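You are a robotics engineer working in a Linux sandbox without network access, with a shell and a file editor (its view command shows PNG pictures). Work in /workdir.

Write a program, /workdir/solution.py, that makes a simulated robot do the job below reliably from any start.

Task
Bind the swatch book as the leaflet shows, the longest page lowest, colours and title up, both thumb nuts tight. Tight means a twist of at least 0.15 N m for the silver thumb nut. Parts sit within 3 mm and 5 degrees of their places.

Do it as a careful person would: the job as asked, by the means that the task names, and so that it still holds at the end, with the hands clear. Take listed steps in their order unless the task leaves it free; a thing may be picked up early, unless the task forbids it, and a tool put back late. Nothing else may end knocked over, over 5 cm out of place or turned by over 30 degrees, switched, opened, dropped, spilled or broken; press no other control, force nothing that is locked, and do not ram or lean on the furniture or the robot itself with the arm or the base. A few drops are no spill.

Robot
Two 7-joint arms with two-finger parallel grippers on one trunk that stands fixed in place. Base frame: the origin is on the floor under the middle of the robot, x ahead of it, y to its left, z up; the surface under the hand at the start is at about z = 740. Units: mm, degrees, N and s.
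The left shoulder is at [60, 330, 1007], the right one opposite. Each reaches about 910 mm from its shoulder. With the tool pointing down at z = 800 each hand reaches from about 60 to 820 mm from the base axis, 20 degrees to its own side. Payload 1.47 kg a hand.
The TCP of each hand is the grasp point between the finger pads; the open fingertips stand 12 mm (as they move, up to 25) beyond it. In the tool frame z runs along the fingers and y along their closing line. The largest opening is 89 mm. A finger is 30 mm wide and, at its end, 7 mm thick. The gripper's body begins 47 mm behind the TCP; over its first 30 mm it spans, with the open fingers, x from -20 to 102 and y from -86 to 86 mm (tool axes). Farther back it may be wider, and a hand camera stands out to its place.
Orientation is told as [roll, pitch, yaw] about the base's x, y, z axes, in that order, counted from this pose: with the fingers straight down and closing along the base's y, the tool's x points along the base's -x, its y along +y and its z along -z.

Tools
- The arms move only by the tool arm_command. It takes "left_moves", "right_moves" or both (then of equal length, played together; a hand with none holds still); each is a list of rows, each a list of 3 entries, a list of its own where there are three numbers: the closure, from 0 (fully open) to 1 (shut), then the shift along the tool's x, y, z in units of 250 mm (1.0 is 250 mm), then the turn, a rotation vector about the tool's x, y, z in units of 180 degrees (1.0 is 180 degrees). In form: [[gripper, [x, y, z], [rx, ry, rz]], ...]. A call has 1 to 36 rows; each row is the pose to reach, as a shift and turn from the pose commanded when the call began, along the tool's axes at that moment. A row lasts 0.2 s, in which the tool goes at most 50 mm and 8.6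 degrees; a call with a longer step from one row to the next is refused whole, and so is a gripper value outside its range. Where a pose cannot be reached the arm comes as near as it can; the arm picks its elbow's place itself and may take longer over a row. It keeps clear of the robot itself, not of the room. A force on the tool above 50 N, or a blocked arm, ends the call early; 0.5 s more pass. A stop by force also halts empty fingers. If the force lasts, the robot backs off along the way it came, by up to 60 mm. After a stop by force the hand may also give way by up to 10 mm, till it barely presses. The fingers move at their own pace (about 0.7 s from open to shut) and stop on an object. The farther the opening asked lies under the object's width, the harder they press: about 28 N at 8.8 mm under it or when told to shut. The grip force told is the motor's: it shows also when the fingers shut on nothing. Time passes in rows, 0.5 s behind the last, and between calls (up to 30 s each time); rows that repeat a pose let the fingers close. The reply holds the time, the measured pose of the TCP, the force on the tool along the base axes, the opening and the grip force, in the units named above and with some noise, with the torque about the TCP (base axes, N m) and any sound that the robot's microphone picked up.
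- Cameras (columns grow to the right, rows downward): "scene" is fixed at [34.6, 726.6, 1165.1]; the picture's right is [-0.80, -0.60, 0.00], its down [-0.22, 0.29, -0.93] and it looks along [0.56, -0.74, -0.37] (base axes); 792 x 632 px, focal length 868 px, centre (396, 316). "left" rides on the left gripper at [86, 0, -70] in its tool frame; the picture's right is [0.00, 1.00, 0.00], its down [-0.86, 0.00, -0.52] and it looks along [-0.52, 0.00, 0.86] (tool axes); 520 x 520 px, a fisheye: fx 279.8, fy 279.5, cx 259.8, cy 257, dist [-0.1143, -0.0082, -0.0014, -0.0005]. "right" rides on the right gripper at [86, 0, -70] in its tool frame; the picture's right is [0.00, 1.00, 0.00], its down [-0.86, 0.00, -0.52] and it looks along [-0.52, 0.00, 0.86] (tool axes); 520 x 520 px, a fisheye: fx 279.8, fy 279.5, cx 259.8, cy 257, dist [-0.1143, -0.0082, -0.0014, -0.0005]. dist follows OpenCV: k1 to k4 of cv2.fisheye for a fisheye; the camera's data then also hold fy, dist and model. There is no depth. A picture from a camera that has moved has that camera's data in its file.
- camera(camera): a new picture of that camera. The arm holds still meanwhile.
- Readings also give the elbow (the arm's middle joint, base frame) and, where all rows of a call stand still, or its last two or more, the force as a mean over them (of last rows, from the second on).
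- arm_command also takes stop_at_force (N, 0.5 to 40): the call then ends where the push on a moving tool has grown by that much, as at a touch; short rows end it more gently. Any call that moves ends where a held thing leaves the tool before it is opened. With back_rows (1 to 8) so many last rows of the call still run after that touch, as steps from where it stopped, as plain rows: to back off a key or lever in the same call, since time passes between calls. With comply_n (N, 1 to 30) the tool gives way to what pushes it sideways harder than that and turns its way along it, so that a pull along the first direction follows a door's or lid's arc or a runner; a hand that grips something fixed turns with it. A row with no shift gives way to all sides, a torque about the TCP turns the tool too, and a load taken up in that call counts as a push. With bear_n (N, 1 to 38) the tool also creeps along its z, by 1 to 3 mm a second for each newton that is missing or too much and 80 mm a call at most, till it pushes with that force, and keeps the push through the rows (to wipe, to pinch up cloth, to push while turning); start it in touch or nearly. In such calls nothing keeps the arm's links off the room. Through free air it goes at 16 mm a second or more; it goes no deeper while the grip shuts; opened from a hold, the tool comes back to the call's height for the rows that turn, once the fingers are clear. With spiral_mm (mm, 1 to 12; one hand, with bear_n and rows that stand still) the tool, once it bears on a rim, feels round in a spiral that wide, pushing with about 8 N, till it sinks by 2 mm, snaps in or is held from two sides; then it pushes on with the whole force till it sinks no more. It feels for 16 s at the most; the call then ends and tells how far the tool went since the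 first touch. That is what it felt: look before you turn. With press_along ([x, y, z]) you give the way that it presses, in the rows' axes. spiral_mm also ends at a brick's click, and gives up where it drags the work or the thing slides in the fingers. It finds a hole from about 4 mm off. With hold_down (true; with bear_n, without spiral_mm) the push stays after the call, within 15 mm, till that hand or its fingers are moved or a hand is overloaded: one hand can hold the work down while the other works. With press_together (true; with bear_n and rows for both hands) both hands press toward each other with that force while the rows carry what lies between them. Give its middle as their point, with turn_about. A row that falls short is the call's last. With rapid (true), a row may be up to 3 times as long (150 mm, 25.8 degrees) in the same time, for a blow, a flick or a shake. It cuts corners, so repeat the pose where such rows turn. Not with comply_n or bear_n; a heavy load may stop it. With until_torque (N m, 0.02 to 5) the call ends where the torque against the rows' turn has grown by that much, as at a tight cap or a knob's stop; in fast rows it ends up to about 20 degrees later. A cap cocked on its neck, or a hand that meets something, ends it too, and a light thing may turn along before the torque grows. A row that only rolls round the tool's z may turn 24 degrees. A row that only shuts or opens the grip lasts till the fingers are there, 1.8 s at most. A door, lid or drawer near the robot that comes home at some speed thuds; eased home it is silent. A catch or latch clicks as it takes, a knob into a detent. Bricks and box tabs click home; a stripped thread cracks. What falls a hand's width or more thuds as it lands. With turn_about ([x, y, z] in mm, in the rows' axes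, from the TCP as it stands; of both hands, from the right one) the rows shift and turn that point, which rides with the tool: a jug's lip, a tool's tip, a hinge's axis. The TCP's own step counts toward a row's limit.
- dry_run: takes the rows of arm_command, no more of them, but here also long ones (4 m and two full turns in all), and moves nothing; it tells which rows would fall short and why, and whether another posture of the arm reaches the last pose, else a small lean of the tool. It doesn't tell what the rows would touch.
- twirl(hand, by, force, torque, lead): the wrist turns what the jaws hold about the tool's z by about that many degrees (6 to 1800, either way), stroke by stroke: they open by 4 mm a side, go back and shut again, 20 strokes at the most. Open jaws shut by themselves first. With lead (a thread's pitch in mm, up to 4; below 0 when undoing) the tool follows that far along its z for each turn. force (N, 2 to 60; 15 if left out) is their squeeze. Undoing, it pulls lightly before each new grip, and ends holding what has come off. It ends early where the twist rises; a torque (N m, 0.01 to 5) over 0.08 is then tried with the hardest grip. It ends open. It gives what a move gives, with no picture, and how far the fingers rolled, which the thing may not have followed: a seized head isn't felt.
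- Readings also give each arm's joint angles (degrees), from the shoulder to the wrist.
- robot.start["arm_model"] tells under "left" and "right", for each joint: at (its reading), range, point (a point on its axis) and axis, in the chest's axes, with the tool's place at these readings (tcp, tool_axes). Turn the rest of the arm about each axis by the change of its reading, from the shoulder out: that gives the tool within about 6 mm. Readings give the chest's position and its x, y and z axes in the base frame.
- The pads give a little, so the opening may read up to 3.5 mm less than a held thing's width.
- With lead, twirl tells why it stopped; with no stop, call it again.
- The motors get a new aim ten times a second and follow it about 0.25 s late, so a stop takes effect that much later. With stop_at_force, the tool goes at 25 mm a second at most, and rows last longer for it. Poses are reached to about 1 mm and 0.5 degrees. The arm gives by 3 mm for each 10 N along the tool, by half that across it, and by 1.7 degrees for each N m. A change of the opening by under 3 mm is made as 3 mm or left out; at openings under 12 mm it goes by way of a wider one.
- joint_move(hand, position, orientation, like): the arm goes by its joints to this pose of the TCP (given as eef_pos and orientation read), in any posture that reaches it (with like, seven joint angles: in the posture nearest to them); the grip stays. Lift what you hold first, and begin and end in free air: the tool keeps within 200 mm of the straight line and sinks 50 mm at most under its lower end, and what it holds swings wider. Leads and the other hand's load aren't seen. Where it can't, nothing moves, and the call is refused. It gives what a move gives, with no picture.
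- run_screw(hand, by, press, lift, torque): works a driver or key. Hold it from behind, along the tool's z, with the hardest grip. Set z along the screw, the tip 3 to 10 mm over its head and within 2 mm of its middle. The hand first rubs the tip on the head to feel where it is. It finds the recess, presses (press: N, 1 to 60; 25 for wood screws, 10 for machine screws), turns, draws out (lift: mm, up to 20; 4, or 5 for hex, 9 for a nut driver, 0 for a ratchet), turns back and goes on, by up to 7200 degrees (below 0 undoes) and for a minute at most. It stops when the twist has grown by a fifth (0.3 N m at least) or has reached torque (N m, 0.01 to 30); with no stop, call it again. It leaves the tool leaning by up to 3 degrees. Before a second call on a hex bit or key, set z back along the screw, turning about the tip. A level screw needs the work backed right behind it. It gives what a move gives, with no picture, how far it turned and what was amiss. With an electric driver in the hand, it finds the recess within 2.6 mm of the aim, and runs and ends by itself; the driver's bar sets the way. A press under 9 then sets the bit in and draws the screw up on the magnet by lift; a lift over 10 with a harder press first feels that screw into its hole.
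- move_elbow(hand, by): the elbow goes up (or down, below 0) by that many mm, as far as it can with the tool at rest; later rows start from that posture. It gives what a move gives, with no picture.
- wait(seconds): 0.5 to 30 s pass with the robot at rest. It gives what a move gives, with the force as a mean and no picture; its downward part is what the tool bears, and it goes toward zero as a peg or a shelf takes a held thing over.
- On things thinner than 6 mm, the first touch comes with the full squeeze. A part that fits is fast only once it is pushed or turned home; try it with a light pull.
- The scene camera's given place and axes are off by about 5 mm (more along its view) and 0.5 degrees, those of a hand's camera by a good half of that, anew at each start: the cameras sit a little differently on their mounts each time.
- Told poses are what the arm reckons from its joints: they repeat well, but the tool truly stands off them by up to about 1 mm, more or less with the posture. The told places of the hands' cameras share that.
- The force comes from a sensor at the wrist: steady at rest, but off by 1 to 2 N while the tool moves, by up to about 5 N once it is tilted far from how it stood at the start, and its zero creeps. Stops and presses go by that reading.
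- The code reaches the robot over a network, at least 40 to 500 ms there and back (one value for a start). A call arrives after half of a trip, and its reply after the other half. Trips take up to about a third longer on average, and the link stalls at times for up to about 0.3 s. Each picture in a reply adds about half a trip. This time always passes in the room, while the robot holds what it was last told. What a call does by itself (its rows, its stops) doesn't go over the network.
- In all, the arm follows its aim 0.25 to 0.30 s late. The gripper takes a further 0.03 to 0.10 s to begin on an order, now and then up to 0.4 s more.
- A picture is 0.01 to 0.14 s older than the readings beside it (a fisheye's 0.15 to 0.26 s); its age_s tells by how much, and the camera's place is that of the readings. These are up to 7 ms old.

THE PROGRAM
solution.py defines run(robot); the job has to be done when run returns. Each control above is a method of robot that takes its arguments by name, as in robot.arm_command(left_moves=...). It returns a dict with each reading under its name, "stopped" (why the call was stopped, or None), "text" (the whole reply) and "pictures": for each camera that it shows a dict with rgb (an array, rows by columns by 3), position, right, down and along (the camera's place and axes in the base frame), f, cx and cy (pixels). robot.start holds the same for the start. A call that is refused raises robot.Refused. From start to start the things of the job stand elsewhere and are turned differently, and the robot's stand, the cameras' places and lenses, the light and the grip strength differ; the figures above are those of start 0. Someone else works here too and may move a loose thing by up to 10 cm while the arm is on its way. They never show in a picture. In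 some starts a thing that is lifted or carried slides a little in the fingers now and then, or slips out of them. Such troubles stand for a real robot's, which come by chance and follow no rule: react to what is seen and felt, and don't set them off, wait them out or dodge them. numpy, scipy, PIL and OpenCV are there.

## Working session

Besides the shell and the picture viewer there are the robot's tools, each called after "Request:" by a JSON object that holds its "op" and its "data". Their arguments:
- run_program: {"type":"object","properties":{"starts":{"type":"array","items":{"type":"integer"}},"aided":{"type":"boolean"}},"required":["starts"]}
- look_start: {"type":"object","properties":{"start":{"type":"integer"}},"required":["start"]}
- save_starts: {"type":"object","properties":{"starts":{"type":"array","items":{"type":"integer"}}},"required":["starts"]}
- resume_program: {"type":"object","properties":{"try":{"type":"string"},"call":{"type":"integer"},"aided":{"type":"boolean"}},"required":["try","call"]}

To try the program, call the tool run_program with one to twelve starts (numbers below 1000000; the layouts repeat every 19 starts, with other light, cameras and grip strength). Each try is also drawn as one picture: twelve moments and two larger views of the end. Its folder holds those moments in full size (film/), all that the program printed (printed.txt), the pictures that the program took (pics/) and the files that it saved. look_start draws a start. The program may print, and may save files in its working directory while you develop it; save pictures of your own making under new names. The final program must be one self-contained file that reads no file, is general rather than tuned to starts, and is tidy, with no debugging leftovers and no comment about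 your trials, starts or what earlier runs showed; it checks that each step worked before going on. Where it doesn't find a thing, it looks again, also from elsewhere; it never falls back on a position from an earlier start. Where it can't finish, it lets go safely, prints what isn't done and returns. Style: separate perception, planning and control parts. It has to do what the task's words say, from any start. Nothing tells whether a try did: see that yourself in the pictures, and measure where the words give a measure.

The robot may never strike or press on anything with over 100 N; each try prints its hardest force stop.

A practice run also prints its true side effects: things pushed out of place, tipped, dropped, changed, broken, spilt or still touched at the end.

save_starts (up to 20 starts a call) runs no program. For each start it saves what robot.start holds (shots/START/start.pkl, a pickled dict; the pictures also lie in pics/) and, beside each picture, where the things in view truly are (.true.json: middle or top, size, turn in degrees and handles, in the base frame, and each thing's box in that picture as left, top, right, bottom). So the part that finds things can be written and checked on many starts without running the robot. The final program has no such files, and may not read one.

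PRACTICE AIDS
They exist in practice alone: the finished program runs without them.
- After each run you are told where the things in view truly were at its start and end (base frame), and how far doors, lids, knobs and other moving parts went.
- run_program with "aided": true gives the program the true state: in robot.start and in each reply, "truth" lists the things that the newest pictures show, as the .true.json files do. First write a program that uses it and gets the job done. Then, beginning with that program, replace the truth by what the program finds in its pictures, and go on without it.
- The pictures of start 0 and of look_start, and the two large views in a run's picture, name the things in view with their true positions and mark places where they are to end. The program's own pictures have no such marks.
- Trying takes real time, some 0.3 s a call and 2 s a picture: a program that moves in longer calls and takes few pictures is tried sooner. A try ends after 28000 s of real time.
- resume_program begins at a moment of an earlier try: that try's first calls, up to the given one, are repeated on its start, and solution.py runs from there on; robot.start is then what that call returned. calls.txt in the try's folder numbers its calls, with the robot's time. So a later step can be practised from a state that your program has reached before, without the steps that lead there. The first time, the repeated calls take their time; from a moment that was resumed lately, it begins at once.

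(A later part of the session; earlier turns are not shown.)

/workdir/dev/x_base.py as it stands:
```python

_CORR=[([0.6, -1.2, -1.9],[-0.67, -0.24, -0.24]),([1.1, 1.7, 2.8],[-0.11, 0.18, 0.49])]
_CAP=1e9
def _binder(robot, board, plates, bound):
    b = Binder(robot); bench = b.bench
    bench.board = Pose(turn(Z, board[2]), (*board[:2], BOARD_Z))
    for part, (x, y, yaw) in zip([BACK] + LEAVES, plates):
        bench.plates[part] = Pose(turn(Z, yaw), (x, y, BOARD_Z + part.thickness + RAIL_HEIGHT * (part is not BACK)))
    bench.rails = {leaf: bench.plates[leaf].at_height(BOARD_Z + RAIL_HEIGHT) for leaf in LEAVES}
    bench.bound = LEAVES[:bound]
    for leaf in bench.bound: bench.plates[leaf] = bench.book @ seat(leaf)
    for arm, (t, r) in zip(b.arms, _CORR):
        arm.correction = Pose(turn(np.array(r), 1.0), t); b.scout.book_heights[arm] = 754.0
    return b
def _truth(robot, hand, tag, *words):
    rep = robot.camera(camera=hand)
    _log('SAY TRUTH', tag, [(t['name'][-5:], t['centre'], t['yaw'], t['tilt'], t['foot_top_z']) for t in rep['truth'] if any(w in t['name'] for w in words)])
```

```bash
cd /workdir/dev; cat p2_planning.py
```

```text
# ======================================================================================
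# Planning
# ======================================================================================

MAX_STRETCH = 635.0
CARRY_Z = BOARD_Z + BACK.thickness + POST_HEIGHT + 12  # the lowest point of a hand or its load on the way
TWIRL_OPENING = NUT.width + 12
TWIRL_WINDING, TWIRL_STROKE = 315.0, 135.0  # keep the turning hand's camera away from the holding hand


def seat(leaf):
    """A bound leaf's pose in the frame of the back."""
    height = sum(layer.thickness for layer in LEAVES[:LEAVES.index(leaf) + 1])
    return Pose(t=BACK.holes()[0] - leaf.holes()[0] + height * Z)


def nut_seat(post):
    """A tight nut's pose in the frame of the back."""
    return Pose(t=BACK.holes()[post] + (seat(COVER).t[2] + NUT.thickness) * Z)


def post_top(post):
    return BACK.holes()[post] + POST_HEIGHT * Z


def is_seated(leaf, pose, book):
    off = book.inv() @ (pose @ leaf.holes()) - seat(leaf) @ leaf.holes()
    return np.abs(off).max() < 2.0 and angle_between(pose.R[:, 2], book.R[:, 2]) < 4


@dataclass
class Bench:
    """What is known of the things on the table."""
    board: Pose = field(default_factory=lambda: Pose(turn(Z, -90), (560, 0, BOARD_Z)))
    plates: dict = field(default_factory=dict)
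    rails: dict = field(default_factory=dict)
    nuts: list = field(default_factory=list)
    bound: list = field(default_factory=list)

    @property
    def book(self):
        return self.plates[BACK]

    def stack(self, book):
        return [leaf.box(book @ seat(leaf)) for leaf in self.bound]

    def on_book(self, point):
        return BACK.box(self.book).distance(np.append(point[:2], self.book.t[2])) == 0

    def obstacles(self, without=None):
        """Boxes round everything but the part that has the pose `without`."""
        leaflet = Box(self.board @ Pose(turn(X, -22), (0, BOARD.width / 2 + 15, -8)), (-280, 0, 0), (280, 50, 320))
        boxes = [leaflet] + [NUT.box(nut) for nut in self.nuts if nut is not without]
        boxes += [plate.box(pose) for plate, pose in self.plates.items() if pose is not without and plate not in self.bound]
        if self.book is not without:
            boxes += self.stack(self.book) + [NUT.box(self.book @ nut_seat(post)) for post in (0, 1)]
        for (leaf, pose), x in product(self.rails.items(), (-RAIL_SPAN / 2, RAIL_SPAN / 2)):
            boxes.append(Box(pose, (x - 5, -leaf.width / 2, -RAIL_HEIGHT), (x + 5, leaf.width / 2, 0)))
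        return boxes


def clearance(boxes, obstacles):
    points = np.vstack([box.points() for box in boxes])
    return min(float(obstacle.distance(points).min()) for obstacle in obstacles)


def lean_of(tool):
    return shortest_turn(-Z, tool.R[:, 2])


def yaw_of(tool):
    return heading((lean_of(tool).T @ tool.R @ DOWN)[:, 0])


def upright_tool(point, yaw):
    return Pose(turn(Z, yaw) @ DOWN, point)


def pinch(part, depth, yaw=0.0, along=0.0):
    """The tool in a part's frame, shut on its width with the fingertips `depth` under its top."""
    return upright_tool((along, 0.0, finger_reach(part.width) - depth), yaw)


def opening_for(part, tool):
    """How far the jaws open to take a part: less where that would put one finger much lower than the other."""
    return min(part.width + (16.0 if abs(tool.R[2, 1]) < 0.12 else 8.0), MAX_OPENING)


def finger_sink(part, tool):
    """How far the lower fingertip sinks as the jaws shut on a part."""
    opening = opening_for(part, tool)
    rise = abs(tool.R[2, 1]) * (opening - part.width) / 2
    return max(finger_reach(part.width) - finger_reach(opening) + 0.4 - rise, 0.0)


class Reach:
    """Where one arm can go. `side` is 1 for the left arm and -1 for the right one."""

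    def __init__(self, shoulder, side):
        self.shoulder, self.side = shoulder, side

    def stretch(self, tool):
        """The distance that upper arm and forearm have to span."""
        axis = tool.R[:, 2]
        span = self.shoulder - (tool.t - 247.0 * axis)
        return float(np.hypot(span @ axis, np.linalg.norm(np.cross(span, axis)) - 76.0))

    def bearing(self, point):
        return heading(point - self.shoulder)

    def winding(self, tool):
        """How far the wrist is wound from its stop, 0 to 360, with the elbow up."""
        return self.side * (yaw_of(tool) - self.bearing(tool.t)) % 360

    def wound(self, point, winding):
        return upright_tool(point, self.bearing(point) + self.side * winding)

    def leaned(self, tool, about=None, axis=None):
        """The tool, leaned about a point no more than it takes to be in reach, and that lean."""
        about = tool.t if about is None else about
        outward = unit(np.cross(tool.t - self.shoulder, Z))
        axis = outward if axis is None else axis * np.sign(axis @ outward)
        for lean in range(46):
            leaned = tool.turned(turn(axis, lean), about)
            if self.stretch(leaned) <= MAX_STRETCH:
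                break
        return leaned, lean

    def viewpoint(self, point, rise, winding):
        """The tool pose from which the camera looks down on a point from about `rise` + 70 mm up."""
        tool = self.wound(point + rise * Z, winding)
        return self.leaned(tool.moved(tool.R[:, 0] * 0.3 * (rise - 110) * (rise > 110)), point)[0]


def path(start, target, yaw_change, step):
    """Poses from one tool pose to another, at most `step` mm and 8 degrees apart."""
    leans = [Rotation.from_matrix(lean_of(tool)).as_rotvec(degrees=True) for tool in (start, target)]
    angle = np.hypot(yaw_change, np.linalg.norm(leans[1] - leans[0])) * 1.05
    count = int(np.ceil(max(np.linalg.norm(target.t - start.t) / step, angle / 8.0, 1)))
    return [Pose(turn(leans[0] + share * (leans[1] - leans[0]), 1.0) @ turn(Z, yaw_of(start) + share * yaw_change) @ DOWN,
                 start.t + share * (target.t - start.t)) for share in np.arange(1, count + 1) / count]


def plan_grip(reach, bench, part, pose):
    """The best tool pose at which to shut the jaws on a part."""
    middle = pose @ (-part.thickness / 2 * Z)
    if part is NUT:
        # A tilted nut is taken by its two sides that still stand upright.
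        yaws = range(0, 360, 15) if pose.tilt < 6 else heading(pose.R[:, 2]) + np.array([0, 180])
        tools = [(Pose(t=middle + NUT.thickness / 2 * Z) @ pinch(NUT, 8.5, yaw), 0.0) for yaw in yaws]
    else:
        frame = pose if pose.tilt > 2.5 else pose.levelled()
        tools = [(frame @ pinch(part, 6.0, yaw, along), abs(along) / 5) for yaw, along in product((0, 180), (0, -18, 18))]
    obstacles, plans = bench.obstacles(without=pose), []
    for tool, cost in tools:
        tool = reach.leaned(tool, middle, None if part is NUT else tool.R[:, 0])[0]
        slant = abs(tool.R[:, 1] @ pose.R[:, 2]) * part.width / 2
        tool = tool @ Pose(t=slant * Z)
        room = clearance(gripper_boxes(tool, opening_for(part, tool)), obstacles)
        winding = reach.winding(tool)
        cost += 2 * slant + 2 * max(10 - room, 0) + abs(winding - 110) / 60 + 2 * max(abs(winding - 180) - 150, 0)
        plans.append((cost, tool))
    return min(plans, key=lambda plan: plan[0])[1]


def free_spots(bench, part, without):
    """Level poses on the board with room for the part and the fingers round it."""
    obstacles, half = bench.obstacles(without), np.array([part.length, part.width]) / 2 + (25 if part is NUT else 4)
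    spots = [bench.board @ Pose(t=(x, y, part.thickness)) for x, y in
             product(np.arange(-320, 321, 10), np.arange(-140, 141, 10)) if abs(y) + half[1] < BOARD.width / 2]
    margin = 30.0 if part is NUT else 10.0
    return [spot for spot in spots if clearance([part.box(spot)], obstacles) > margin
            and min(part.box(spot).distance(box.points()).min() for box in obstacles) > margin]


def book_in_reach(reaches, book):
    """Whether each arm can turn the nut on its side, and lay a leaf with little lean."""
    return all(reach.stretch(book @ nut_seat(post) @ pinch(NUT, -5.0)) <= MAX_STRETCH
               and reach.leaned(book @ seat(COVER) @ pinch(COVER, -10.0))[1] <= 5 for post, reach in enumerate(reaches))


def plan_work_place(reaches, bench):
    """The nearest free place at which both arms can work on the book, or None."""
    spots = [Pose(bench.book.R, spot.t) for spot in free_spots(bench, BACK, bench.book)]
    spots = [spot for spot in spots if book_in_reach(reaches, spot.moved(5 * X))]
    return min(spots, key=lambda spot: np.linalg.norm(spot.t - bench.book.t), default=None)


def plan_rest(reaches, bench, part, origin):
    """Where to put a part down so that these arms can take it again with upright fingers."""
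    if part is NUT:
        spots = free_spots(bench, NUT, origin)
    else:
        taken = [pose.t for plate, pose in bench.plates.items() if plate is not part and plate not in bench.bound]
        spots = [rails.moved(part.thickness * Z) for rails in bench.rails.values()
                 if all(np.linalg.norm(rails.t - other) > 55 for other in taken)] + [origin.levelled()]

    def cost(spot):
        stretch = max(reach.stretch(spot @ pinch(part, -40.0)) for reach in reaches)
        return 20 * max(stretch + 15 - MAX_STRETCH, 0) + np.linalg.norm(spot.t - origin.t) + 1e3 * bench.on_book(spot.t)

    return min(spots, key=cost)


def plan_release(reach, part, held, spot):
    """The tool pose that puts a held part on a spot, as level as the tool's lean allows."""
    tool, middle = spot @ held.inv(), spot @ (-part.thickness / 2 * Z)
    if part is NUT:
        tool = min((tool.turned(turn(Z, yaw), middle) for yaw in range(0, 360, 20)),
                   key=lambda turned: abs(reach.winding(turned) - 180) / 10 + max(reach.stretch(turned) - MAX_STRETCH, 0))
    excess = max(angle_between(tool.R[:, 2], -Z) - 30, 0)
    return reach.leaned(tool.turned(turn(unit(np.cross(tool.R[:, 2], -Z)), excess), middle), middle)[0]


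def plan_sighting(book, held, ahead):
    """An upright tool pose with the held leaf beside its place, so that the back's edges show."""
    toward_camera = np.sign(book.R[:, 0] @ (book @ held.inv()).R[:, 0])
    tool = book @ Pose(t=(-12 * toward_camera, ahead, 0)) @ held.inv()
    return upright_tool(tool.t, yaw_of(tool)).at_height(BOARD_Z)


def plan_laying(reach, book, leaf, held, rise):
    """The tool pose that has the held leaf's holes so far above their seat."""
    place = book @ seat(leaf).moved(rise * Z)
    return reach.leaned(place @ held.inv(), place @ leaf.holes().mean(0), place.R[:, 0])[0]


def plan_nut_carry(reach, held, foot):
    """The tool pose, wound up for a stroke, that has the foot of the held nut at a point."""
    tool = reach.wound(foot, TWIRL_WINDING)
    return tool.moved(foot - tool @ held @ (-NUT.thickness * Z))


def plan_stroke(reach, book, post, height):
    """The tool pose, wound up for a stroke, at a nut that stands so high above its seat."""
    return reach.wound(book @ nut_seat(post) @ pinch(NUT, 9.5 - height).t, TWIRL_WINDING)


def plan_hold(reach, book):
    """The shut fingers, leaned away from the other hand, on the front steps at their end of the book."""
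    lean = turn(Y, -32 * reach.side)
    tip = np.array([-52.0 * reach.side, -20.0, seat(PAGES[2]).t[2] + 4])
    return book @ upright_tool(tip + finger_reach(0) * Z, -90).turned(lean, tip)
```

```bash
cd /workdir/dev; sed -n 1,330p p3_control.py
```

```text
# ======================================================================================
# Control: one arm
# ======================================================================================

class Setback(Exception):
    """A step didn't work; it may be tried again after a new look."""


@dataclass
class Load:
    """A part in the jaws: its pose in the tool's frame, and the pose that it was taken from."""
    part: Part
    held: Pose
    origin: Pose

    @property
    def cant(self):
        """How far the part is from square to the fingers."""
        return angle_between(self.held.R[:, 2], -Z)


class Arm:
    """An arm with its gripper and its camera."""

    def __init__(self, robot, hand):
        self.robot, self.hand = robot, hand
        side = 1 if hand == "left" else -1
        self.reach = Reach(np.array(robot.start["chest position"]) + robot.start["arm_model"][hand]["point"][0], side)
        self.correction = Pose()
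        self.opening = MAX_OPENING
        self.load = None
        self.note(robot.start)

    def note(self, reply):
        """Takes in the readings of a reply, and returns why its call was stopped."""
        angles = reply[f"{self.hand}_orientation"]
        self.tool = Pose(Rotation.from_euler("xyz", angles, degrees=True).as_matrix() @ DOWN, reply[f"{self.hand}_eef_pos"])
        self.width, self.joints = reply[f"{self.hand}_width"], reply[f"{self.hand}_joint angles"]
        self.force = np.array(reply[f"{self.hand}_force"], float)
        return reply["stopped"]

    def play(self, poses, **options):
        """Passes through tool poses; returns why it stopped early, if it did."""
        closure, start = 1 - self.opening / MAX_OPENING, self.tool
        for first in range(0, len(poses), 20):
            steps = [start.inv() @ pose for pose in poses[first:first + 20]]
            rows = [[closure, (step.t / 250).tolist(), (Rotation.from_matrix(step.R).as_rotvec() / np.pi).tolist()]
                    for step in steps]
            stopped = self.note(self.robot.arm_command(**{f"{self.hand}_moves": rows}, **options))
            if stopped:
                return stopped
            start = start @ steps[-1]
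        return None

    def path_to(self, target, step):
        """The way to a pose on which the wrist doesn't run into its stop."""
        reach = self.reach
        roughly = (reach.side * (reach.winding(target) - 180 - self.joints[6])
                   + reach.bearing(target.t) - reach.bearing(self.tool.t))
        change = wrapped(yaw_of(target) - yaw_of(self.tool))
        if abs(change) > 10:
            change += 360 * round((roughly - change) / 360)
        return path(self.tool, target, change, step)

    def error(self, target):
        return np.linalg.norm(target.t - self.tool.t), np.degrees(Rotation.from_matrix(target.R.T @ self.tool.R).magnitude())

    def move(self, target, step=40.0):
        for _ in range(2):
            stopped = self.play(self.path_to(target, step))
            self.check_load()
            if stopped:
                raise Setback(f"the {self.hand} arm was {stopped}")
            if max(self.error(target)) < 5:
                return
        raise Setback(f"the {self.hand} arm fell short")

    def settle(self, target):
        """The arm goes in steps of about 1 mm and half a degree; this finds the step nearest to a pose."""
        for _ in range(5):
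            miss, yaw = target.t - self.tool.t, wrapped(yaw_of(target) - yaw_of(self.tool))
            if np.linalg.norm(miss[:2]) < 0.6 and abs(miss[2]) < 0.7 and abs(yaw) < 0.35:
                break
            self.play([Pose(turn(Z, 0.7 * yaw * (abs(yaw) >= 0.35)) @ self.tool.R, self.tool.t + 0.7 * miss)])
        self.check_load()

    def feel(self, shift, force=3.5, step=1.5):
        """Shifts slowly; returns whether it touched something on the way."""
        stopped = self.play(path(self.tool, self.tool.moved(shift), 0.0, step), stop_at_force=force)
        self.check_load()
        return bool(stopped)

    def lowest(self, tool):
        boxes = gripper_boxes(tool, self.width) + ([self.load.part.box(tool @ self.load.held)] if self.load else [])
        return min(box.points()[:, 2].min() for box in boxes)

    def raised(self, tool):
        """The pose from which a tool pose is approached and to which it is left, clear of all parts."""
        return self.reach.leaned(tool.moved(max(CARRY_Z - self.lowest(tool), 0) * Z))[0]

    def rise(self):
        if self.lowest(self.tool) < CARRY_Z - 3:
            self.move(self.raised(self.tool), 12.0)

    def travel(self, target):
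        """Goes up, over and down to a pose."""
        self.rise()
        over = self.raised(target)
        sag = max(CARRY_Z - 4 - min(map(self.lowest, self.path_to(over, 40.0))), 0)
        if sag > 0:
            self.move(self.reach.leaned(self.tool.moved(sag * Z))[0])
            self.move(self.reach.leaned(over.moved(sag * Z))[0], 30.0)
        self.move(over, 30.0 if self.load else 45.0)
        if max(self.error(target)) > 2:
            self.move(target, 10.0)

    def arrive(self, target):
        """Travels to a pose at which the arm is to work, and sees that its shoulder has room to turn."""
        self.travel(target)
        if abs(self.joints[0]) > 110:
            self.straighten()
            self.travel(target)

    def set_jaws(self, opening):
        self.opening = float(np.clip(opening, 0, MAX_OPENING))
        self.play([self.tool])

    def check_load(self):
        if self.load and abs(self.width - self.load.part.width) > 4.5:
            name, self.load = self.load.part.name, None
            raise Setback(f"the {name} isn't in the fingers")

    def take(self, part, pose, grip):
        """Pinches a part from above and lifts it. The fingertips sink as they shut, so the hand first
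        feels how deep they can go."""
        opening = opening_for(part, grip)
        sink, approach = finger_sink(part, grip), grip @ Pose(t=-22 * Z)
        self.rise()
        self.set_jaws(opening)
        self.travel(approach)
        self.settle(approach)
        self.feel((22 + sink) * grip.R[:, 2])
        if sink - (grip.inv() @ self.tool.t)[2] > 4.5:
            raise Setback(f"the fingers met something beside the {part.name}")
        self.play([self.tool.moved(-sink * grip.R[:, 2])])
        self.set_jaws(part.width - 10)
        self.load = Load(part, self.tool.inv() @ pose, pose)
        self.check_load()
        self.rise()

    def let_go(self):
        """Opens the jaws a little and draws the hand out; returns where the part was."""
        load, self.load = self.load, None
        self.set_jaws(load.part.width + 9)
        pose = self.tool @ load.held
        self.rise()
        return pose

    def put_down(self, tool):
        """Lowers the load till it or the fingers touch down, and lets go."""
        self.travel(tool.moved(20 * Z))
        self.feel(-35 * Z)
        return self.let_go()

    def look(self):
        self.play([self.tool])
        picture = self.robot.camera(camera=self.hand)["pictures"][self.hand]
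        return View(picture, self.correction, self.tool, gripper_boxes(self.tool, self.width))

    def look_from(self, tool):
        self.rise()
        if not self.load:
            self.opening = MAX_OPENING
        self.travel(tool)
        return self.look()

    def park(self):
        home = self.reach.wound(self.reach.shoulder + (430, 170 * self.reach.side, -50), 110)
        if self.error(home)[0] > 20:
            self.rise()
            self.move(home)

    def straighten(self):
        """Brings the arm, high over the table, into a posture with the elbow up."""
        tool = self.reach.wound(self.reach.shoulder + (450, -100 * self.reach.side, -40), 150)
        self.rise()
        if self.tool.t[2] < tool.t[2] - 50:
            self.play(self.path_to(self.reach.leaned(self.tool.at_height(tool.t[2] - 50))[0], 40.0))
        self.note(self.robot.joint_move(hand=self.hand, position=tool.t.tolist(), orientation=[0.0, 0.0, wrapped(yaw_of(tool))],
                                        like=[12.0, 5.0, 0.0, 110.0, 0.0, 65.0, -30.0]))


# ======================================================================================
# Control: looking
# ======================================================================================

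class Scout:
    """Carries the hand cameras about and keeps the model of the bench up to date."""

    def __init__(self, arms, bench):
        self.arms, self.bench = arms, bench
        self.book_heights = {}

    def engage(self, arm):
        """Clears the other arm out of this one's way."""
        for other in self.arms:
            if other is not arm:
                other.park()
        return arm

    def nearest_arm(self, point):
        return self.engage(min(self.arms, key=lambda arm: np.linalg.norm(arm.reach.shoulder - point)))

    def overviews(self, attempt):
        """A picture of each half of the board, from another place at each attempt."""
        ahead, rise, winding = ((0, 230, 180), (-70, 200, 60), (60, 260, 150), (-90, 300, 300))[attempt % 4]
        views = []
        for arm in self.arms:
            point = self.bench.board @ (-190 * arm.reach.side, ahead, 0)
            views.append(arm.look_from(arm.reach.viewpoint(point, rise, winding)))
        return views

    def survey(self):
        """Finds the board, the plates with the rails under them, and the nuts that are plain to see."""
        bench, board = self.bench, None
        for attempt in range(5):
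            views = self.overviews(attempt)
            board = board or search_board(views, bench.board)
            if board is None:
                continue
            bench.board = board
            for plate in [BACK] + LEAVES:
                fit = None if plate in bench.plates else search_plate(views, plate, board, (860, 440))
                if fit:
                    bench.plates[plate] = fit.pose.levelled()
            if len(bench.plates) == len(LEAVES) + 1:
                spots = nut_candidates(views, board.moved(NUT.thickness * Z), (760, 340), 2)
                bench.nuts = [Pose(t=point) for score, point in spots if score > 1.15]
                bench.rails = {leaf: bench.plates[leaf].at_height(BOARD_Z + RAIL_HEIGHT) for leaf in LEAVES}
                return
        raise Setback("not found: " + ", ".join(plate.name for plate in [BACK] + LEAVES if plate not in bench.plates))

    def calibrate(self, arm):
        """Finds how the arm's camera sits on its mount, from several views of one page."""
        reach = self.engage(arm).reach
        page = min(PAGES, key=lambda page: abs(np.linalg.norm(self.bench.plates[page].t - reach.shoulder) - 450))
        arm.correction = Pose()
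        pose = self.locate(arm, page)
        views = []
        for rise, winding, lean in ((150, 110, 0), (65, 45, 0), (60, 110, 22), (50, 180, -22), (65, 240, 0), (50, 300, 0)):
            tool = reach.wound(pose.t + rise * Z, winding)
            views.append(arm.look_from(reach.leaned(tool.turned(turn(tool.R[:, 1], lean), pose.t), pose.t)[0]))
        correction, pose, agreement = fit_camera_mount(views, page, pose)
        if agreement < 0.75:
            raise Setback(f"the views of the {page.name} don't agree")
        arm.correction, self.bench.plates[page] = correction, pose

    def over(self, arm, pose, rise):
        """The tool pose above a plate with the camera at one of its ends."""
        tools = [upright_tool(pose.t + rise * Z, pose.yaw + half_turn) for half_turn in (0, 180)]
        return arm.reach.leaned(min(tools, key=lambda tool: abs(arm.reach.winding(tool) - 140)), pose.t)[0]

    def search(self, arm, plate):
        """Looks for a plate that isn't where it was: first nearby, then all over the board."""
        last = self.bench.plates[plate]
        fit = search_plate([arm.look_from(arm.reach.viewpoint(last.t, 190, 150))], plate, last.levelled(), (420, 420))
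        for attempt in range(4):
            fit = fit or search_plate(self.overviews(attempt), plate, self.bench.board, (900, 500))
        if fit is None:
            raise Setback(f"the {plate.name} wasn't found")
        self.bench.plates[plate] = fit.pose

    def locate(self, arm, plate, keep_view=False):
        """The pose of a plate, from close above it."""
        for _ in range(4):
            guess = self.bench.plates[plate]
            view = self.engage(arm).look_from(self.over(arm, guess, 60))
            fit = best_plate_fit([view], plate, guess, FREE, 8)
            if fit is None:
                self.search(arm, plate)
                continue
            self.bench.plates[plate] = fit.pose
            if np.linalg.norm(fit.pose.t - guess.t) < 20:
                return (fit.pose, view) if keep_view else fit.pose
        raise Setback(f"the {plate.name} can't be made out")

    def locate_book(self, arm, top):
        """Finds the topmost plate of the book, and the back under it."""
        bench = self.bench
        pose, view = self.locate(arm, top, keep_view=True)
        guess = (pose if top is BACK else pose @ seat(top).inv()).levelled().at_height(BOARD_Z + BACK.thickness)
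        cover = bench.stack(guess) + ([] if top is BACK else [top.box(pose)])
        fit = fit_plate([view], BACK, guess, (5, 5, 1.5, 0.3, 0.3, 3), 3, cover)
        if fit.outline > 0.6:
            bench.plates[BACK] = fit.pose.levelled()
            self.book_heights.setdefault(arm, fit.pose.t[2])
        elif top in bench.bound:
            bench.plates[BACK] = guess
        return pose, view

    def sight_load(self, arm, views):
        """Measures, in the same pictures, how the load sits in the hand and where the book lies."""
        bench, load = self.bench, arm.load
        load.held = self.fit_load(views[-1], load)
        for view in views:
            view.blockers.append(load.part.box(view.tool @ load.held, 2.0))
        guess = self.book_for(arm)
        fit = fit_plate(views, BACK, guess, (5, 5, 0.3, 0.1, 0.1, 3), 3, bench.stack(guess))
        if fit.outline < 0.6 or max(fit.doubt[:2]) > 0.4:
            raise Setback("the book isn't where it was")
        bench.plates[BACK] = fit.pose.levelled()

    def book_for(self, arm):
        """The book at the height at which this arm's camera sees it."""
        return self.bench.book.at_height(self.book_heights[arm])

    @staticmethod
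    def fit_load(view, load):
        """The load's pose in the frame of the tool."""
        part, guess = load.part, view.tool @ load.held
        fit = fit_held_nut(view, guess) if part is NUT else fit_plate([view], part, guess, FREE, 8)
        if (fit.marks if part in (NUT, COVER) else fit.outline) < 0.7:
            raise Setback(f"the {part.name} can't be made out in the fingers")
        return view.tool.inv() @ fit.pose

    def examine_nut(self, arm, near):
        """The pose of the nut near a point, from two or three sides, or None."""
        views = []
```

```bash
cd /workdir/dev; sed -n 330,600p p3_control.py; cat wrap.py
```

```text
        views = []
        for rise, winding in ((100, 110), (80, 40), (80, 230)):
            tool = arm.reach.viewpoint(near, rise, winding)
            views.append(arm.look_from(arm.reach.leaned(tool.moved(-0.5 * rise * tool.R[:, 0] * (winding == 110)), near)[0]))
            fit = best_nut_fit(views, near, 18) if len(views) > 1 else None
            if fit and (len(views) == 3 or (fit.pose.tilt < 6 and fit.outline > 0.8)):
                if fit.pose.tilt < 6:
                    fit = fit_nut(views, fit.pose.levelled(), (3, 3, 3, 0.1, 0.1, 0.1))
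                return fit.pose
        return None

    def find_nuts(self, count):
        """Searches the board till it knows of so many loose nuts."""
        bench = self.bench
        for attempt in range(1, 5):
            if len(bench.nuts) >= count:
                return
            area = bench.board.moved(NUT.thickness * Z)
            spots = [point for _, point in nut_candidates(self.overviews(attempt), area, (840, 440), 10)]
            spots = [point for point in spots if not (bench.on_book(point) and self.by_post(point))
                     and all(np.linalg.norm((point - nut.t)[:2]) > 25 for nut in bench.nuts)]
            for point in spots[:3]:
                pose = self.examine_nut(self.nearest_arm(point), point) if len(bench.nuts) < count else None
                if pose and not self.by_post(pose.t):
                    bench.nuts.append(pose)
        if not bench.nuts:
            raise Setback("no loose thumb nut was found")

    def by_post(self, point):
        return min(np.linalg.norm((self.bench.book @ hole - point)[:2]) for hole in BACK.holes()) < 22

    def nut_height(self, view, post):
        """How far the nut on a post stands above its seat; None if there is no nut on that post."""
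        target = self.bench.book @ nut_seat(post)
        fits = [fit_nut([view], target.moved(z * Z), (0.5, 0.5, 3, 0.5, 0.5, 0.5)) for z in (0, 3, 6)]
        fit = max(fits, key=lambda fit: fit.outline)
        return fit.pose.t[2] - target.t[2] if fit.outline > 0.7 else None


# ======================================================================================
# The job
# ======================================================================================

FULL_TWIST, LEAST_TWIST = 0.23, 0.17  # N m; a nut is tight from 0.15 on


class Binder:
    def __init__(self, robot):
        self.robot = robot
        self.arms = [Arm(robot, "left"), Arm(robot, "right")]
        self.reaches = [arm.reach for arm in self.arms]
        self.bench = Bench()
        self.scout = Scout(self.arms, self.bench)
        self.home = None

    def bind(self):
        steps = [("find the parts", self.prepare), ("bring the book into reach", self.fetch_book)]
        steps += [(f"thread the {leaf.name}", lambda leaf=leaf: self.thread(leaf)) for leaf in LEAVES]
        steps += [(f"tighten the {arm.hand} thumb nut", lambda post=post: self.fasten(post)) for post, arm in enumerate(self.arms)]
        steps += [("put the book back in its place", self.return_book)]
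        for done, (name, step) in enumerate(steps):
            if not self.attempt(name, step):
                print("Not done: " + "; ".join(name for name, _ in steps[done:]))
                break
        else:
            print("The swatch book is bound.")
        self.attempt("clear the hands", self.clear_hands)

    def attempt(self, name, step, tries=8):
        """Repeats a step till it tells that it is done, with the hands freed after each setback."""
        for _ in range(tries):
            try:
                if step():
                    return True
            except (Setback, self.robot.Refused) as trouble:
                print(f"To {name}: {trouble}")
                self.recover()
        return False

    def recover(self):
        for arm in self.arms:
            for remedy in (self.lay_aside, Arm.straighten):
                try:
                    remedy(arm)
                except (Setback, self.robot.Refused) as trouble:
                    print(f"While recovering: {trouble}")

    def clear_hands(self):
        for arm in self.arms:
            self.lay_aside(arm)
            arm.park()
        return True

    def prepare(self):
        for arm in self.arms:
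            arm.straighten()
        self.scout.survey()
        for arm in self.arms:
            self.scout.calibrate(arm)
        return True

    def pick(self, arm, part, pose):
        arm.take(part, pose, plan_grip(arm.reach, self.bench, part, pose))

    def lay_aside(self, arm, taker=None):
        """Puts the arm's load, if it has one, where it or another arm can take it anew."""
        load = arm.load
        if load is None:
            return
        spot = plan_rest([arm.reach, (taker or arm).reach], self.bench, load.part, load.origin)
        pose = arm.put_down(plan_release(arm.reach, load.part, load.held, spot)).levelled().at_height(spot.t[2])
        if load.part is NUT:
            self.bench.nuts.append(pose)
        else:
            self.bench.plates[load.part] = pose

    def move_book(self, target):
        arm = self.scout.nearest_arm(self.bench.book.t)
        self.scout.locate_book(arm, ([BACK] + self.bench.bound)[-1])
        self.pick(arm, BACK, self.bench.book)
        self.bench.plates[BACK] = arm.put_down(plan_release(arm.reach, BACK, arm.load.held, target)).levelled().at_height(target.t[2])
        for leaf in self.bench.bound:
            self.bench.plates[leaf] = self.bench.book @ seat(leaf)
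        self.scout.locate_book(arm, ([BACK] + self.bench.bound)[-1])

    def fetch_book(self):
        if not book_in_reach(self.reaches, self.bench.book):
            self.home = self.home or self.bench.book
            place = plan_work_place(self.reaches, self.bench)
            if place is None:
                raise Setback("there is no room for the book in reach of both arms")
            self.move_book(place)
            return False
        for arm in self.arms:
            self.scout.locate_book(arm, BACK)
        return len(self.scout.book_heights) == len(self.arms)

    def return_book(self):
        if self.home and np.linalg.norm(self.home.t - self.bench.book.t) > 5:
            self.move_book(self.home)
            return False
        return True

    def thread(self, leaf):
        """One try at getting a leaf over the posts and down on the stack."""
        bench, scout = self.bench, self.scout
        arm = scout.nearest_arm(bench.plates[leaf].t)
        self.pick(arm, leaf, scout.locate(arm, leaf))
        if arm.load.cant < 7:
            sightings = [arm.raised(plan_sighting(bench.book, arm.load.held, ahead)) for ahead in (-22, 26)]
            arm.arrive(sightings[0])
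            scout.sight_load(arm, [arm.look(), arm.look_from(sightings[1])])
        if arm.load.cant >= 7:
            self.lay_aside(arm)
            return False
        clear = POST_HEIGHT - seat(leaf).t[2] + leaf.thickness
        tool = plan_laying(arm.reach, bench.book, leaf, arm.load.held, clear + 4)
        arm.travel(tool)
        arm.settle(tool)
        arm.feel(-(clear + 6) * Z, 3.0, 1.2)
        if (bench.book.inv() @ arm.tool @ arm.load.held @ leaf.holes())[:, 2].max() - leaf.thickness > POST_HEIGHT - 3:
            raise Setback(f"the {leaf.name} stands on a post")
        arm.let_go()
        bench.plates[leaf] = bench.book @ seat(leaf)
        if not is_seated(leaf, scout.locate_book(arm, leaf)[0], bench.book):
            raise Setback(f"the {leaf.name} doesn't lie on the stack")
        bench.bound.append(leaf)
        return True

    def fasten(self, post):
        """One try at getting a nut on a post, and tight."""
        bench, scout = self.bench, self.scout
        arm, holder = self.arms[post], self.arms[1 - post]
        height = scout.nut_height(scout.locate_book(arm, COVER)[1], post)
        if height is not None:
            arm.set_jaws(TWIRL_OPENING)
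            arm.arrive(plan_stroke(arm.reach, bench.book, post, height))
            self.hold_book(holder)
        elif self.fetch_nut(arm, 2 - post):
            height = self.start_nut(arm, holder, post)
        else:
            return False
        tight = self.run_down(arm, post, height)
        arm.rise()
        holder.rise()
        height = scout.nut_height(scout.locate_book(arm, COVER)[1], post)
        if not tight or height is None or height > 1.5:
            raise Setback("the nut isn't down and tight")
        return True

    def fetch_nut(self, arm, needed):
        """Takes a nut; returns whether it is now square in this arm's jaws."""
        bench, scout = self.bench, self.scout
        scout.find_nuts(needed)
        nut = min(bench.nuts, key=lambda nut: np.linalg.norm(nut.t - arm.reach.shoulder))
        bench.nuts.remove(nut)
        upright = arm.reach.stretch(upright_tool(nut.t + 30 * Z, 0)) <= MAX_STRETCH
        taker = scout.engage(arm) if upright else scout.nearest_arm(nut.t)
        pose = scout.examine_nut(taker, nut.t)
        if pose is None:
            raise Setback("the nut isn't where it was")
        self.pick(taker, NUT, pose)
        if taker is arm and arm.load.cant < 2:
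            return True
        self.lay_aside(taker, arm)
        return False

    def gauge_nut(self, arm, post):
        """Rests the held nut on the cover, which tells how deep it sits in the jaws; returns a view of that."""
        load = arm.load
        spot = self.scout.book_for(arm) @ ((0.35, 1, 1) * BACK.holes()[post] + seat(COVER).t[2] * Z)
        arm.arrive(plan_nut_carry(arm.reach, load.held, spot + 20 * Z))
        if not arm.feel(-27 * Z, 3.0):
            raise Setback("the nut missed the cover")
        load.held.t[2] = (arm.tool.inv() @ spot)[2] - NUT.thickness
        view = arm.look()
        load.held = self.scout.fit_load(view, load)
        return view

    def start_nut(self, arm, holder, post):
        """Slips the held nut over the tip of a post and has the book held; returns the nut's height over its seat."""
        load = arm.load
        for probe in (0 * X, 0 * X, X, -X, Y, -Y):
            gauging = self.gauge_nut(arm, post)
            over = plan_nut_carry(arm.reach, load.held, self.bench.book @ post_top(post) + 12 * Z)
            self.scout.sight_load(arm, [gauging, arm.look_from(over)])
            if load.cant > 5 or abs(load.held.t[0]) > 8 or load.held.t[2] + NUT.thickness < finger_reach(NUT.width) + 1.5:
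                raise Setback("the nut sits askew in the fingers")
            top = self.bench.book @ post_top(post)
            tool = plan_nut_carry(arm.reach, load.held, top + 3 * Z + 1.3 * arm.tool.R @ probe)
            arm.move(tool, 10.0)
            arm.settle(tool)
            arm.feel(-(POST_TIP + 7) * Z, 3.0, 1.0)
            sunk = top[2] - (arm.tool @ load.held @ (-NUT.thickness * Z))[2]
            slid = np.linalg.norm(self.scout.fit_load(arm.look(), load).t - load.held.t)
            self.hold_book(holder)
            if abs(sunk - POST_TIP) < 1.5 and slid < 2:
                return POST_HEIGHT - POST_TIP - seat(COVER).t[2]
            arm.rise()
            holder.park()
        raise Setback("the nut doesn't go over the post")

    def hold_book(self, arm):
        tool = plan_hold(arm.reach, self.bench.book)
        arm.set_jaws(0)
        arm.arrive(tool.moved(15 * Z))
        if not arm.feel(-25 * Z):
            raise Setback("the holding hand missed the book")
        arm.play([arm.tool] * 5, bear_n=12, press_along=(-Z @ arm.tool.R).tolist(), hold_down=True)

    def run_down(self, arm, post, height):
        """Turns the nut under the hand down its thread; returns whether it came tight."""
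        arm.load, twist, stops = None, FULL_TWIST, 0
        arm.set_jaws(TWIRL_OPENING)
        while stops < 2 and height > -3:
            arm.move(plan_stroke(arm.reach, self.bench.book, post, max(height, 0)))
            stopped = arm.note(self.robot.twirl(hand=arm.hand, by=TWIRL_STROKE, force=15, torque=twist, lead=NUT_PITCH))
            if stopped and "torque" not in stopped:
                raise Setback(stopped)
            stops += bool(stopped)
            if not stopped:
                height -= NUT_PITCH * TWIRL_STROKE / 360
            if not stopped and height < -0.2:  # the fingers slip before they give this twist
                twist = max(twist - 0.03, LEAST_TWIST)
        return stops == 2


def run(robot):
    Binder(robot).bind()


# ---------------- development wrapper ----------------
import pickle as _pk, time as _time, traceback as _tb, sys as _sys
_T0 = _time.time(); _LOG = None; _PICS = []; _SAID = []
def _r(v, n=1): return np.round(np.asarray(v, float), n).tolist()
def _p(p): return f"{_r(p.t)} yaw {p.yaw:.1f} tilt {p.tilt:.1f}"
def _log(*a):
    _LOG.write(' '.join(str(x) for x in a) + '\n'); _LOG.flush()
def _who():
    f = _sys._getframe(2); names = []
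    while f and len(names) < 6:
        if f.f_code.co_name not in ('play', 'call', '<lambda>', 'attempt', 'bind', 'run', 'traced', '_who', '<module>', '_run_code', '_run_module_as_main', '_test'): names.append(f.f_code.co_name)
        f = f.f_back
        if f and f.f_code.co_name == 'attempt': break
    return '<'.join(names)
_CAP = 1400
class _Cap(Exception): pass
class _Proxy:
    def __init__(s, r): s._r = r; s.start = r.start; s.Refused = r.Refused; s.n = 0; s.t = 0
    def __getattr__(s, name):
        def call(**k):
            try: rep = getattr(s._r, name)(**k)
            except s.Refused as e: _log('REFUSED', name, e, _who()); raise
            s.n += 1
            if s.t > _CAP: raise _Cap()
            if name == 'camera':
                _PICS.append((s.n, k['camera'], _who(), rep['pictures'][k['camera']], rep.get('truth')))
                _log(f"#{s.n} PIC {len(_PICS)-1} {k['camera']} {_who()}")
            elif name not in ('dry_run', 'wait'):
                h = k.get('hand') or ('left' if 'left_moves' in k else 'right'); s.t = rep['time']
                extra = {a: b for a, b in k.items() if not a.endswith('moves') and a != 'hand'}
                _log(f"#{s.n} t{rep['time']}/{_time.time()-_T0:.0f} {h[0]} {name if name!='arm_command' else len(k[h+'_moves'])} {_who()} pos {rep[h+'_eef_pos']} rpy {rep[h+'_orientation']} w {rep[h+'_width']} F {rep[h+'_force']} J {[int(j) for j in rep[h+'_joint angles']]}",
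                     extra if name == 'arm_command' and extra else '', ('STOP ' + rep['stopped'][:110]) if rep['stopped'] else '',
                     ('rolled %s T %s' % (rep.get('fingers rolled'), rep[h+'_torque'])) if name == 'twirl' else '',
                     *['HEARD ' + l for l in rep['text'].split('\n') if any(w in l for w in ('sound', 'heard', 'thud', 'crack', 'click'))])
            return rep
        return call
def _trace(name, show):
    fn = globals()[name]
    def traced(*a, **k):
        t0 = _time.process_time(); out = fn(*a, **k); who = _sys._getframe(1).f_code.co_name
        if who not in ('<listcomp>', '<genexpr>', 'best_plate_fit', 'search_plate', 'best_nut_fit', 'search_board', 'fit_held_nut'):
            _log(f'   = {name}<{who}', show(a, out), f'{_time.process_time()-t0:.1f}s')
        return out
    globals()[name] = traced
def _f(f): return 'None' if f is None else f"{_p(f.pose)} out {f.outline:.2f} marks {f.marks:.2f} n {f.count} doubt {_r(f.doubt, 2)}"
_trace('fit_plate', lambda a, o: a[1].name + ' ' + _f(o) + f' moved {_r(o.pose.t - a[2].t)}')
_trace('fit_nut', lambda a, o: _f(o) + f' moved {_r(o.pose.t - a[1].t)}')
_trace('fit_held_nut', lambda a, o: _f(o) + f' held {_r(a[0].tool.inv() @ o.pose.t)}')
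_trace('best_plate_fit', lambda a, o: a[1].name + ' ' + _f(o))
_trace('search_plate', lambda a, o: a[1].name + ' ' + _f(o))
_trace('search_board', lambda a, o: o and _p(o))
_trace('best_nut_fit', lambda a, o: _f(o))
_trace('nut_candidates', lambda a, o: [(round(s, 2), _r(p[:2], 0)) for s, p in o])
_trace('fit_camera_mount', lambda a, o: f"{_r(o[0].t)} {_r(Rotation.from_matrix(o[0].R).as_rotvec(degrees=True), 2)} {_p(o[1])} {o[2]:.2f}")
_print = print
def print(*a): _log('SAY', *a); _SAID.append(' '.join(map(str, a))[:110])
_run = run
def run(robot):
    global _LOG
    _LOG = open('log.txt', 'w'); proxy = _Proxy(robot); _PICS.clear(); _SAID.clear()
    try: (globals().get('_test') or _run)(proxy)
    except _Cap: _print('CAP')
    except Exception: _log(_tb.format_exc()); _print(_tb.format_exc()[-700:])
    _pk.dump(_PICS, open('pics.pkl', 'wb')); _print(' | '.join(_SAID).replace('To tighten the ', '').replace('To thread the ', '')[-400:], f'[{proxy.n} calls, {proxy.t} s, real {_time.time()-_T0:.0f}]')
```

```bash
cd /workdir/dev; cat rp.py; cat lg.sh; cat says.sh; cat mkres.py; cat ed.py; ls; ls /workdir; ls /workdir/runs 2>/dev/null | tail -30; nproc
```

```text
import sys; sys.path.insert(0,'/workdir/dev')
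exec(''.join(open(f'/workdir/dev/{f}.py').read() for f in ('p0_geometry','p1_perception','p2_planning','p3_control')))
from sheet import sheet
import pickle,time,re,glob
np.set_printoptions(precision=2,suppress=True,linewidth=170)
def bgr(x): return np.ascontiguousarray(x[...,::-1])
def p6(p): return np.r_[p.t,Rotation.from_matrix(p.R).as_rotvec(degrees=True)]
class Run:
    def __init__(s,name):
        s.dir=glob.glob(f'/workdir/runs/{name}*')[0]; s.pics=pickle.load(open(s.dir+'/pics.pkl','rb')); s.lines=open(s.dir+'/log.txt').read().split('\n')
        s.corr={'left':Pose(),'right':Pose()}; s.state={}; s.after={}; last={}; h=None; k=None
        for l in s.lines:
            m=re.match(r'#\d+ t\S+ ([lr]) .* pos (\[.*?\]) rpy (\[.*?\]) w (\S+)',l)
            if m: last[m[1]]=(Pose(Rotation.from_euler('xyz',eval(m[3]),degrees=True).as_matrix()@DOWN,eval(m[2])),float(m[4]))
            m=re.match(r'#\d+ PIC (\d+) (\w+)',l)
            if m: h=m[2]; k=int(m[1]); s.state[k]=last.get(h[0]); s.after[k]=[]
            if l.startswith('   =') and k is not None: s.after[k].append(l)
            m=re.match(r'   = fit_camera_mount<\w+ (\[.*?\]) (\[.*?\])',l)
            if m: s.corr[h]=Pose(turn(np.array(eval(m[2])),1.0),eval(m[1]))
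    def view(s,k):
        n,h,who,p,T=s.pics[k]; return View(p,s.corr[h],s.state[k][0],gripper_boxes(*s.state[k]))
    def where(s,text): return [k for k in s.after if any(text in l for l in s.after[k])]
    def pose(s,k,text):
        l=[l for l in s.after[k] if text in l][0]; m=re.search(r'(\[.*?\]) yaw (\S+)',l); return Pose(turn(Z,float(m[2])),eval(m[1]))
    def img(s,k): return bgr(s.pics[k][3]['rgb'])
def draw(im,view,pts,col=(0,255,0),k=1):
    for q in view.project(pts): cv2.circle(im,(int((q[0]+.5)*k*16-8),int((q[1]+.5)*k*16-8)),12,col,-1,16,4)
def overlay(view,part,pose,k=2,crop=None):
    im=cv2.resize(bgr(view.rgb.astype(np.uint8)),None,fx=k,fy=k,interpolation=cv2.INTER_CUBIC)
    if part is NUT: pts=pose@np.vstack([circle(24)*NUT_FACE_RADIUS,circle(10)*NUT_BORE])
    else: pts=pose@plate_contour(part,pose.inv()@view.pose.t).points[::2]
    seen=view.sees(pts); draw(im,view,pts[seen],(0,255,0),k); draw(im,view,pts[~seen],(0,0,255),k)
    if crop: c=view.project(pose.t)*k; im=cv2.getRectSubPix(im,(crop[0]*k,crop[1]*k),tuple(map(float,c)))
    return im
#!/bin/bash
# lg.sh RUN FROM TO [pattern]: condensed log between two call numbers
f=$(ls -d /workdir/runs/$1)/log.txt
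awk -v a=$2 -v b=$3 '/^#[0-9]+ /{n=substr($1,2)+0} n>=a&&n<=b' $f | grep -v genexpr | grep -E "${4:-^   =|SAY|STOP|REFUSED|Error|twirl}" | sed -E "s/ doubt \[[^]]*\]//; s/ [0-9.]+s$//; s/\{'stop_at_force': [0-9.]+\} //; s/: the force on the tool changed.*//; s/ \((left|right) hand\)//; s/, / /g; s/<(fasten|thread)//; s/\{'bear_n.*\}//; s/move<travel<//; s/ t([0-9]+)\.[0-9]\/[0-9]+/ t\1/; s/ +$//" | cut -c1-${W:-200}
#!/bin/bash
for f in /workdir/runs/$1/log.txt; do echo "== $(basename $(dirname $f))"; awk '/^#[0-9]+ /{n=substr($1,2)+0} /SAY|REFUSED/{print n": "substr($0,1,130)} /HEARD/{print n": "substr($0,index($0,"HEARD"),100)}' $f | grep -v "is bound"; done
import sys,re,glob
L=[l for l in open(glob.glob(f'/workdir/runs/{sys.argv[1]}')[0]+'/log.txt') if 'fit_camera_mount' in l]
c=[re.search(r'(\[.*?\]) (\[.*?\])',l).groups() for l in L[:2]]
open('/workdir/dev/x_base.py','w').write(f'''
_CORR=[({c[0][0]},{c[0][1]}),({c[1][0]},{c[1][1]})]
_CAP=1e9
def _binder(robot, board, plates, bound):
    b = Binder(robot); bench = b.bench
    bench.board = Pose(turn(Z, board[2]), (*board[:2], BOARD_Z))
    for part, (x, y, yaw) in zip([BACK] + LEAVES, plates):
        bench.plates[part] = Pose(turn(Z, yaw), (x, y, BOARD_Z + part.thickness + RAIL_HEIGHT * (part is not BACK)))
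    bench.rails = {{leaf: bench.plates[leaf].at_height(BOARD_Z + RAIL_HEIGHT) for leaf in LEAVES}}
    bench.bound = LEAVES[:bound]
    for leaf in bench.bound: bench.plates[leaf] = bench.book @ seat(leaf)
    for arm, (t, r) in zip(b.arms, _CORR):
        arm.correction = Pose(turn(np.array(r), 1.0), t); b.scout.book_heights[arm] = 754.0
    return b
def _truth(robot, hand, tag, *words):
    rep = robot.camera(camera=hand)
    _log('SAY TRUTH', tag, [(t['name'][-5:], t['centre'], t['yaw'], t['tilt'], t['foot_top_z']) for t in rep['truth'] if any(w in t['name'] for w in words)])
''')
def rep(f, a, b):
    s = open(f).read()
    assert s.count(a) == 1, (f, s.count(a), a[:60])
    open(f, 'w').write(s.replace(a, b))
def between(f, a, z, b):
    s = open(f).read()
    assert s.count(a) == 1, (f, s.count(a), a[:60])
    i = s.index(a); j = s.index(z, i + 1)
    open(f, 'w').write(s[:i] + b + s[j:])
P0, P1, P2, P3 = ('/workdir/dev/' + n + '.py' for n in ('p0_geometry', 'p1_perception', 'p2_planning', 'p3_control'))
a.py
bak
base.py
build.sh
cam.py
corr.pkl
data.py
e1.py
e2.py
e3.py
e4.py
ed.py
lg.sh
mkres.py
p0_geometry.py
p1_perception.py
p2_planning.py
p3_control.py
rp.py
says.sh
sheet.py
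t1.py
t2.py
t_cal.py
t_cal2.py
t_col.py
t_cov.py
t_lay.py
t_nut0.py
t_parts.py
t_search.py
t_sv.py
t_title.py
title.pkl
title.txt
wrap.py
x_base.py
x_step.py
__pycache__
dev
pics
runs
shots
solution.py
start0
v
005_start12
005_start15
005_start16
005_start17
005_start2
005_start5
005_start6
005_start7
006_start0
007_start0
008_start0
009_start0
010_start0
011_start20
011_start21
011_start26
011_start31
012_start21
013_start38
013_start40
013_start41
013_start42
013_start43
013_start44
013_start46
013_start47
013_start49
013_start50
013_start51
013_start54
2
```

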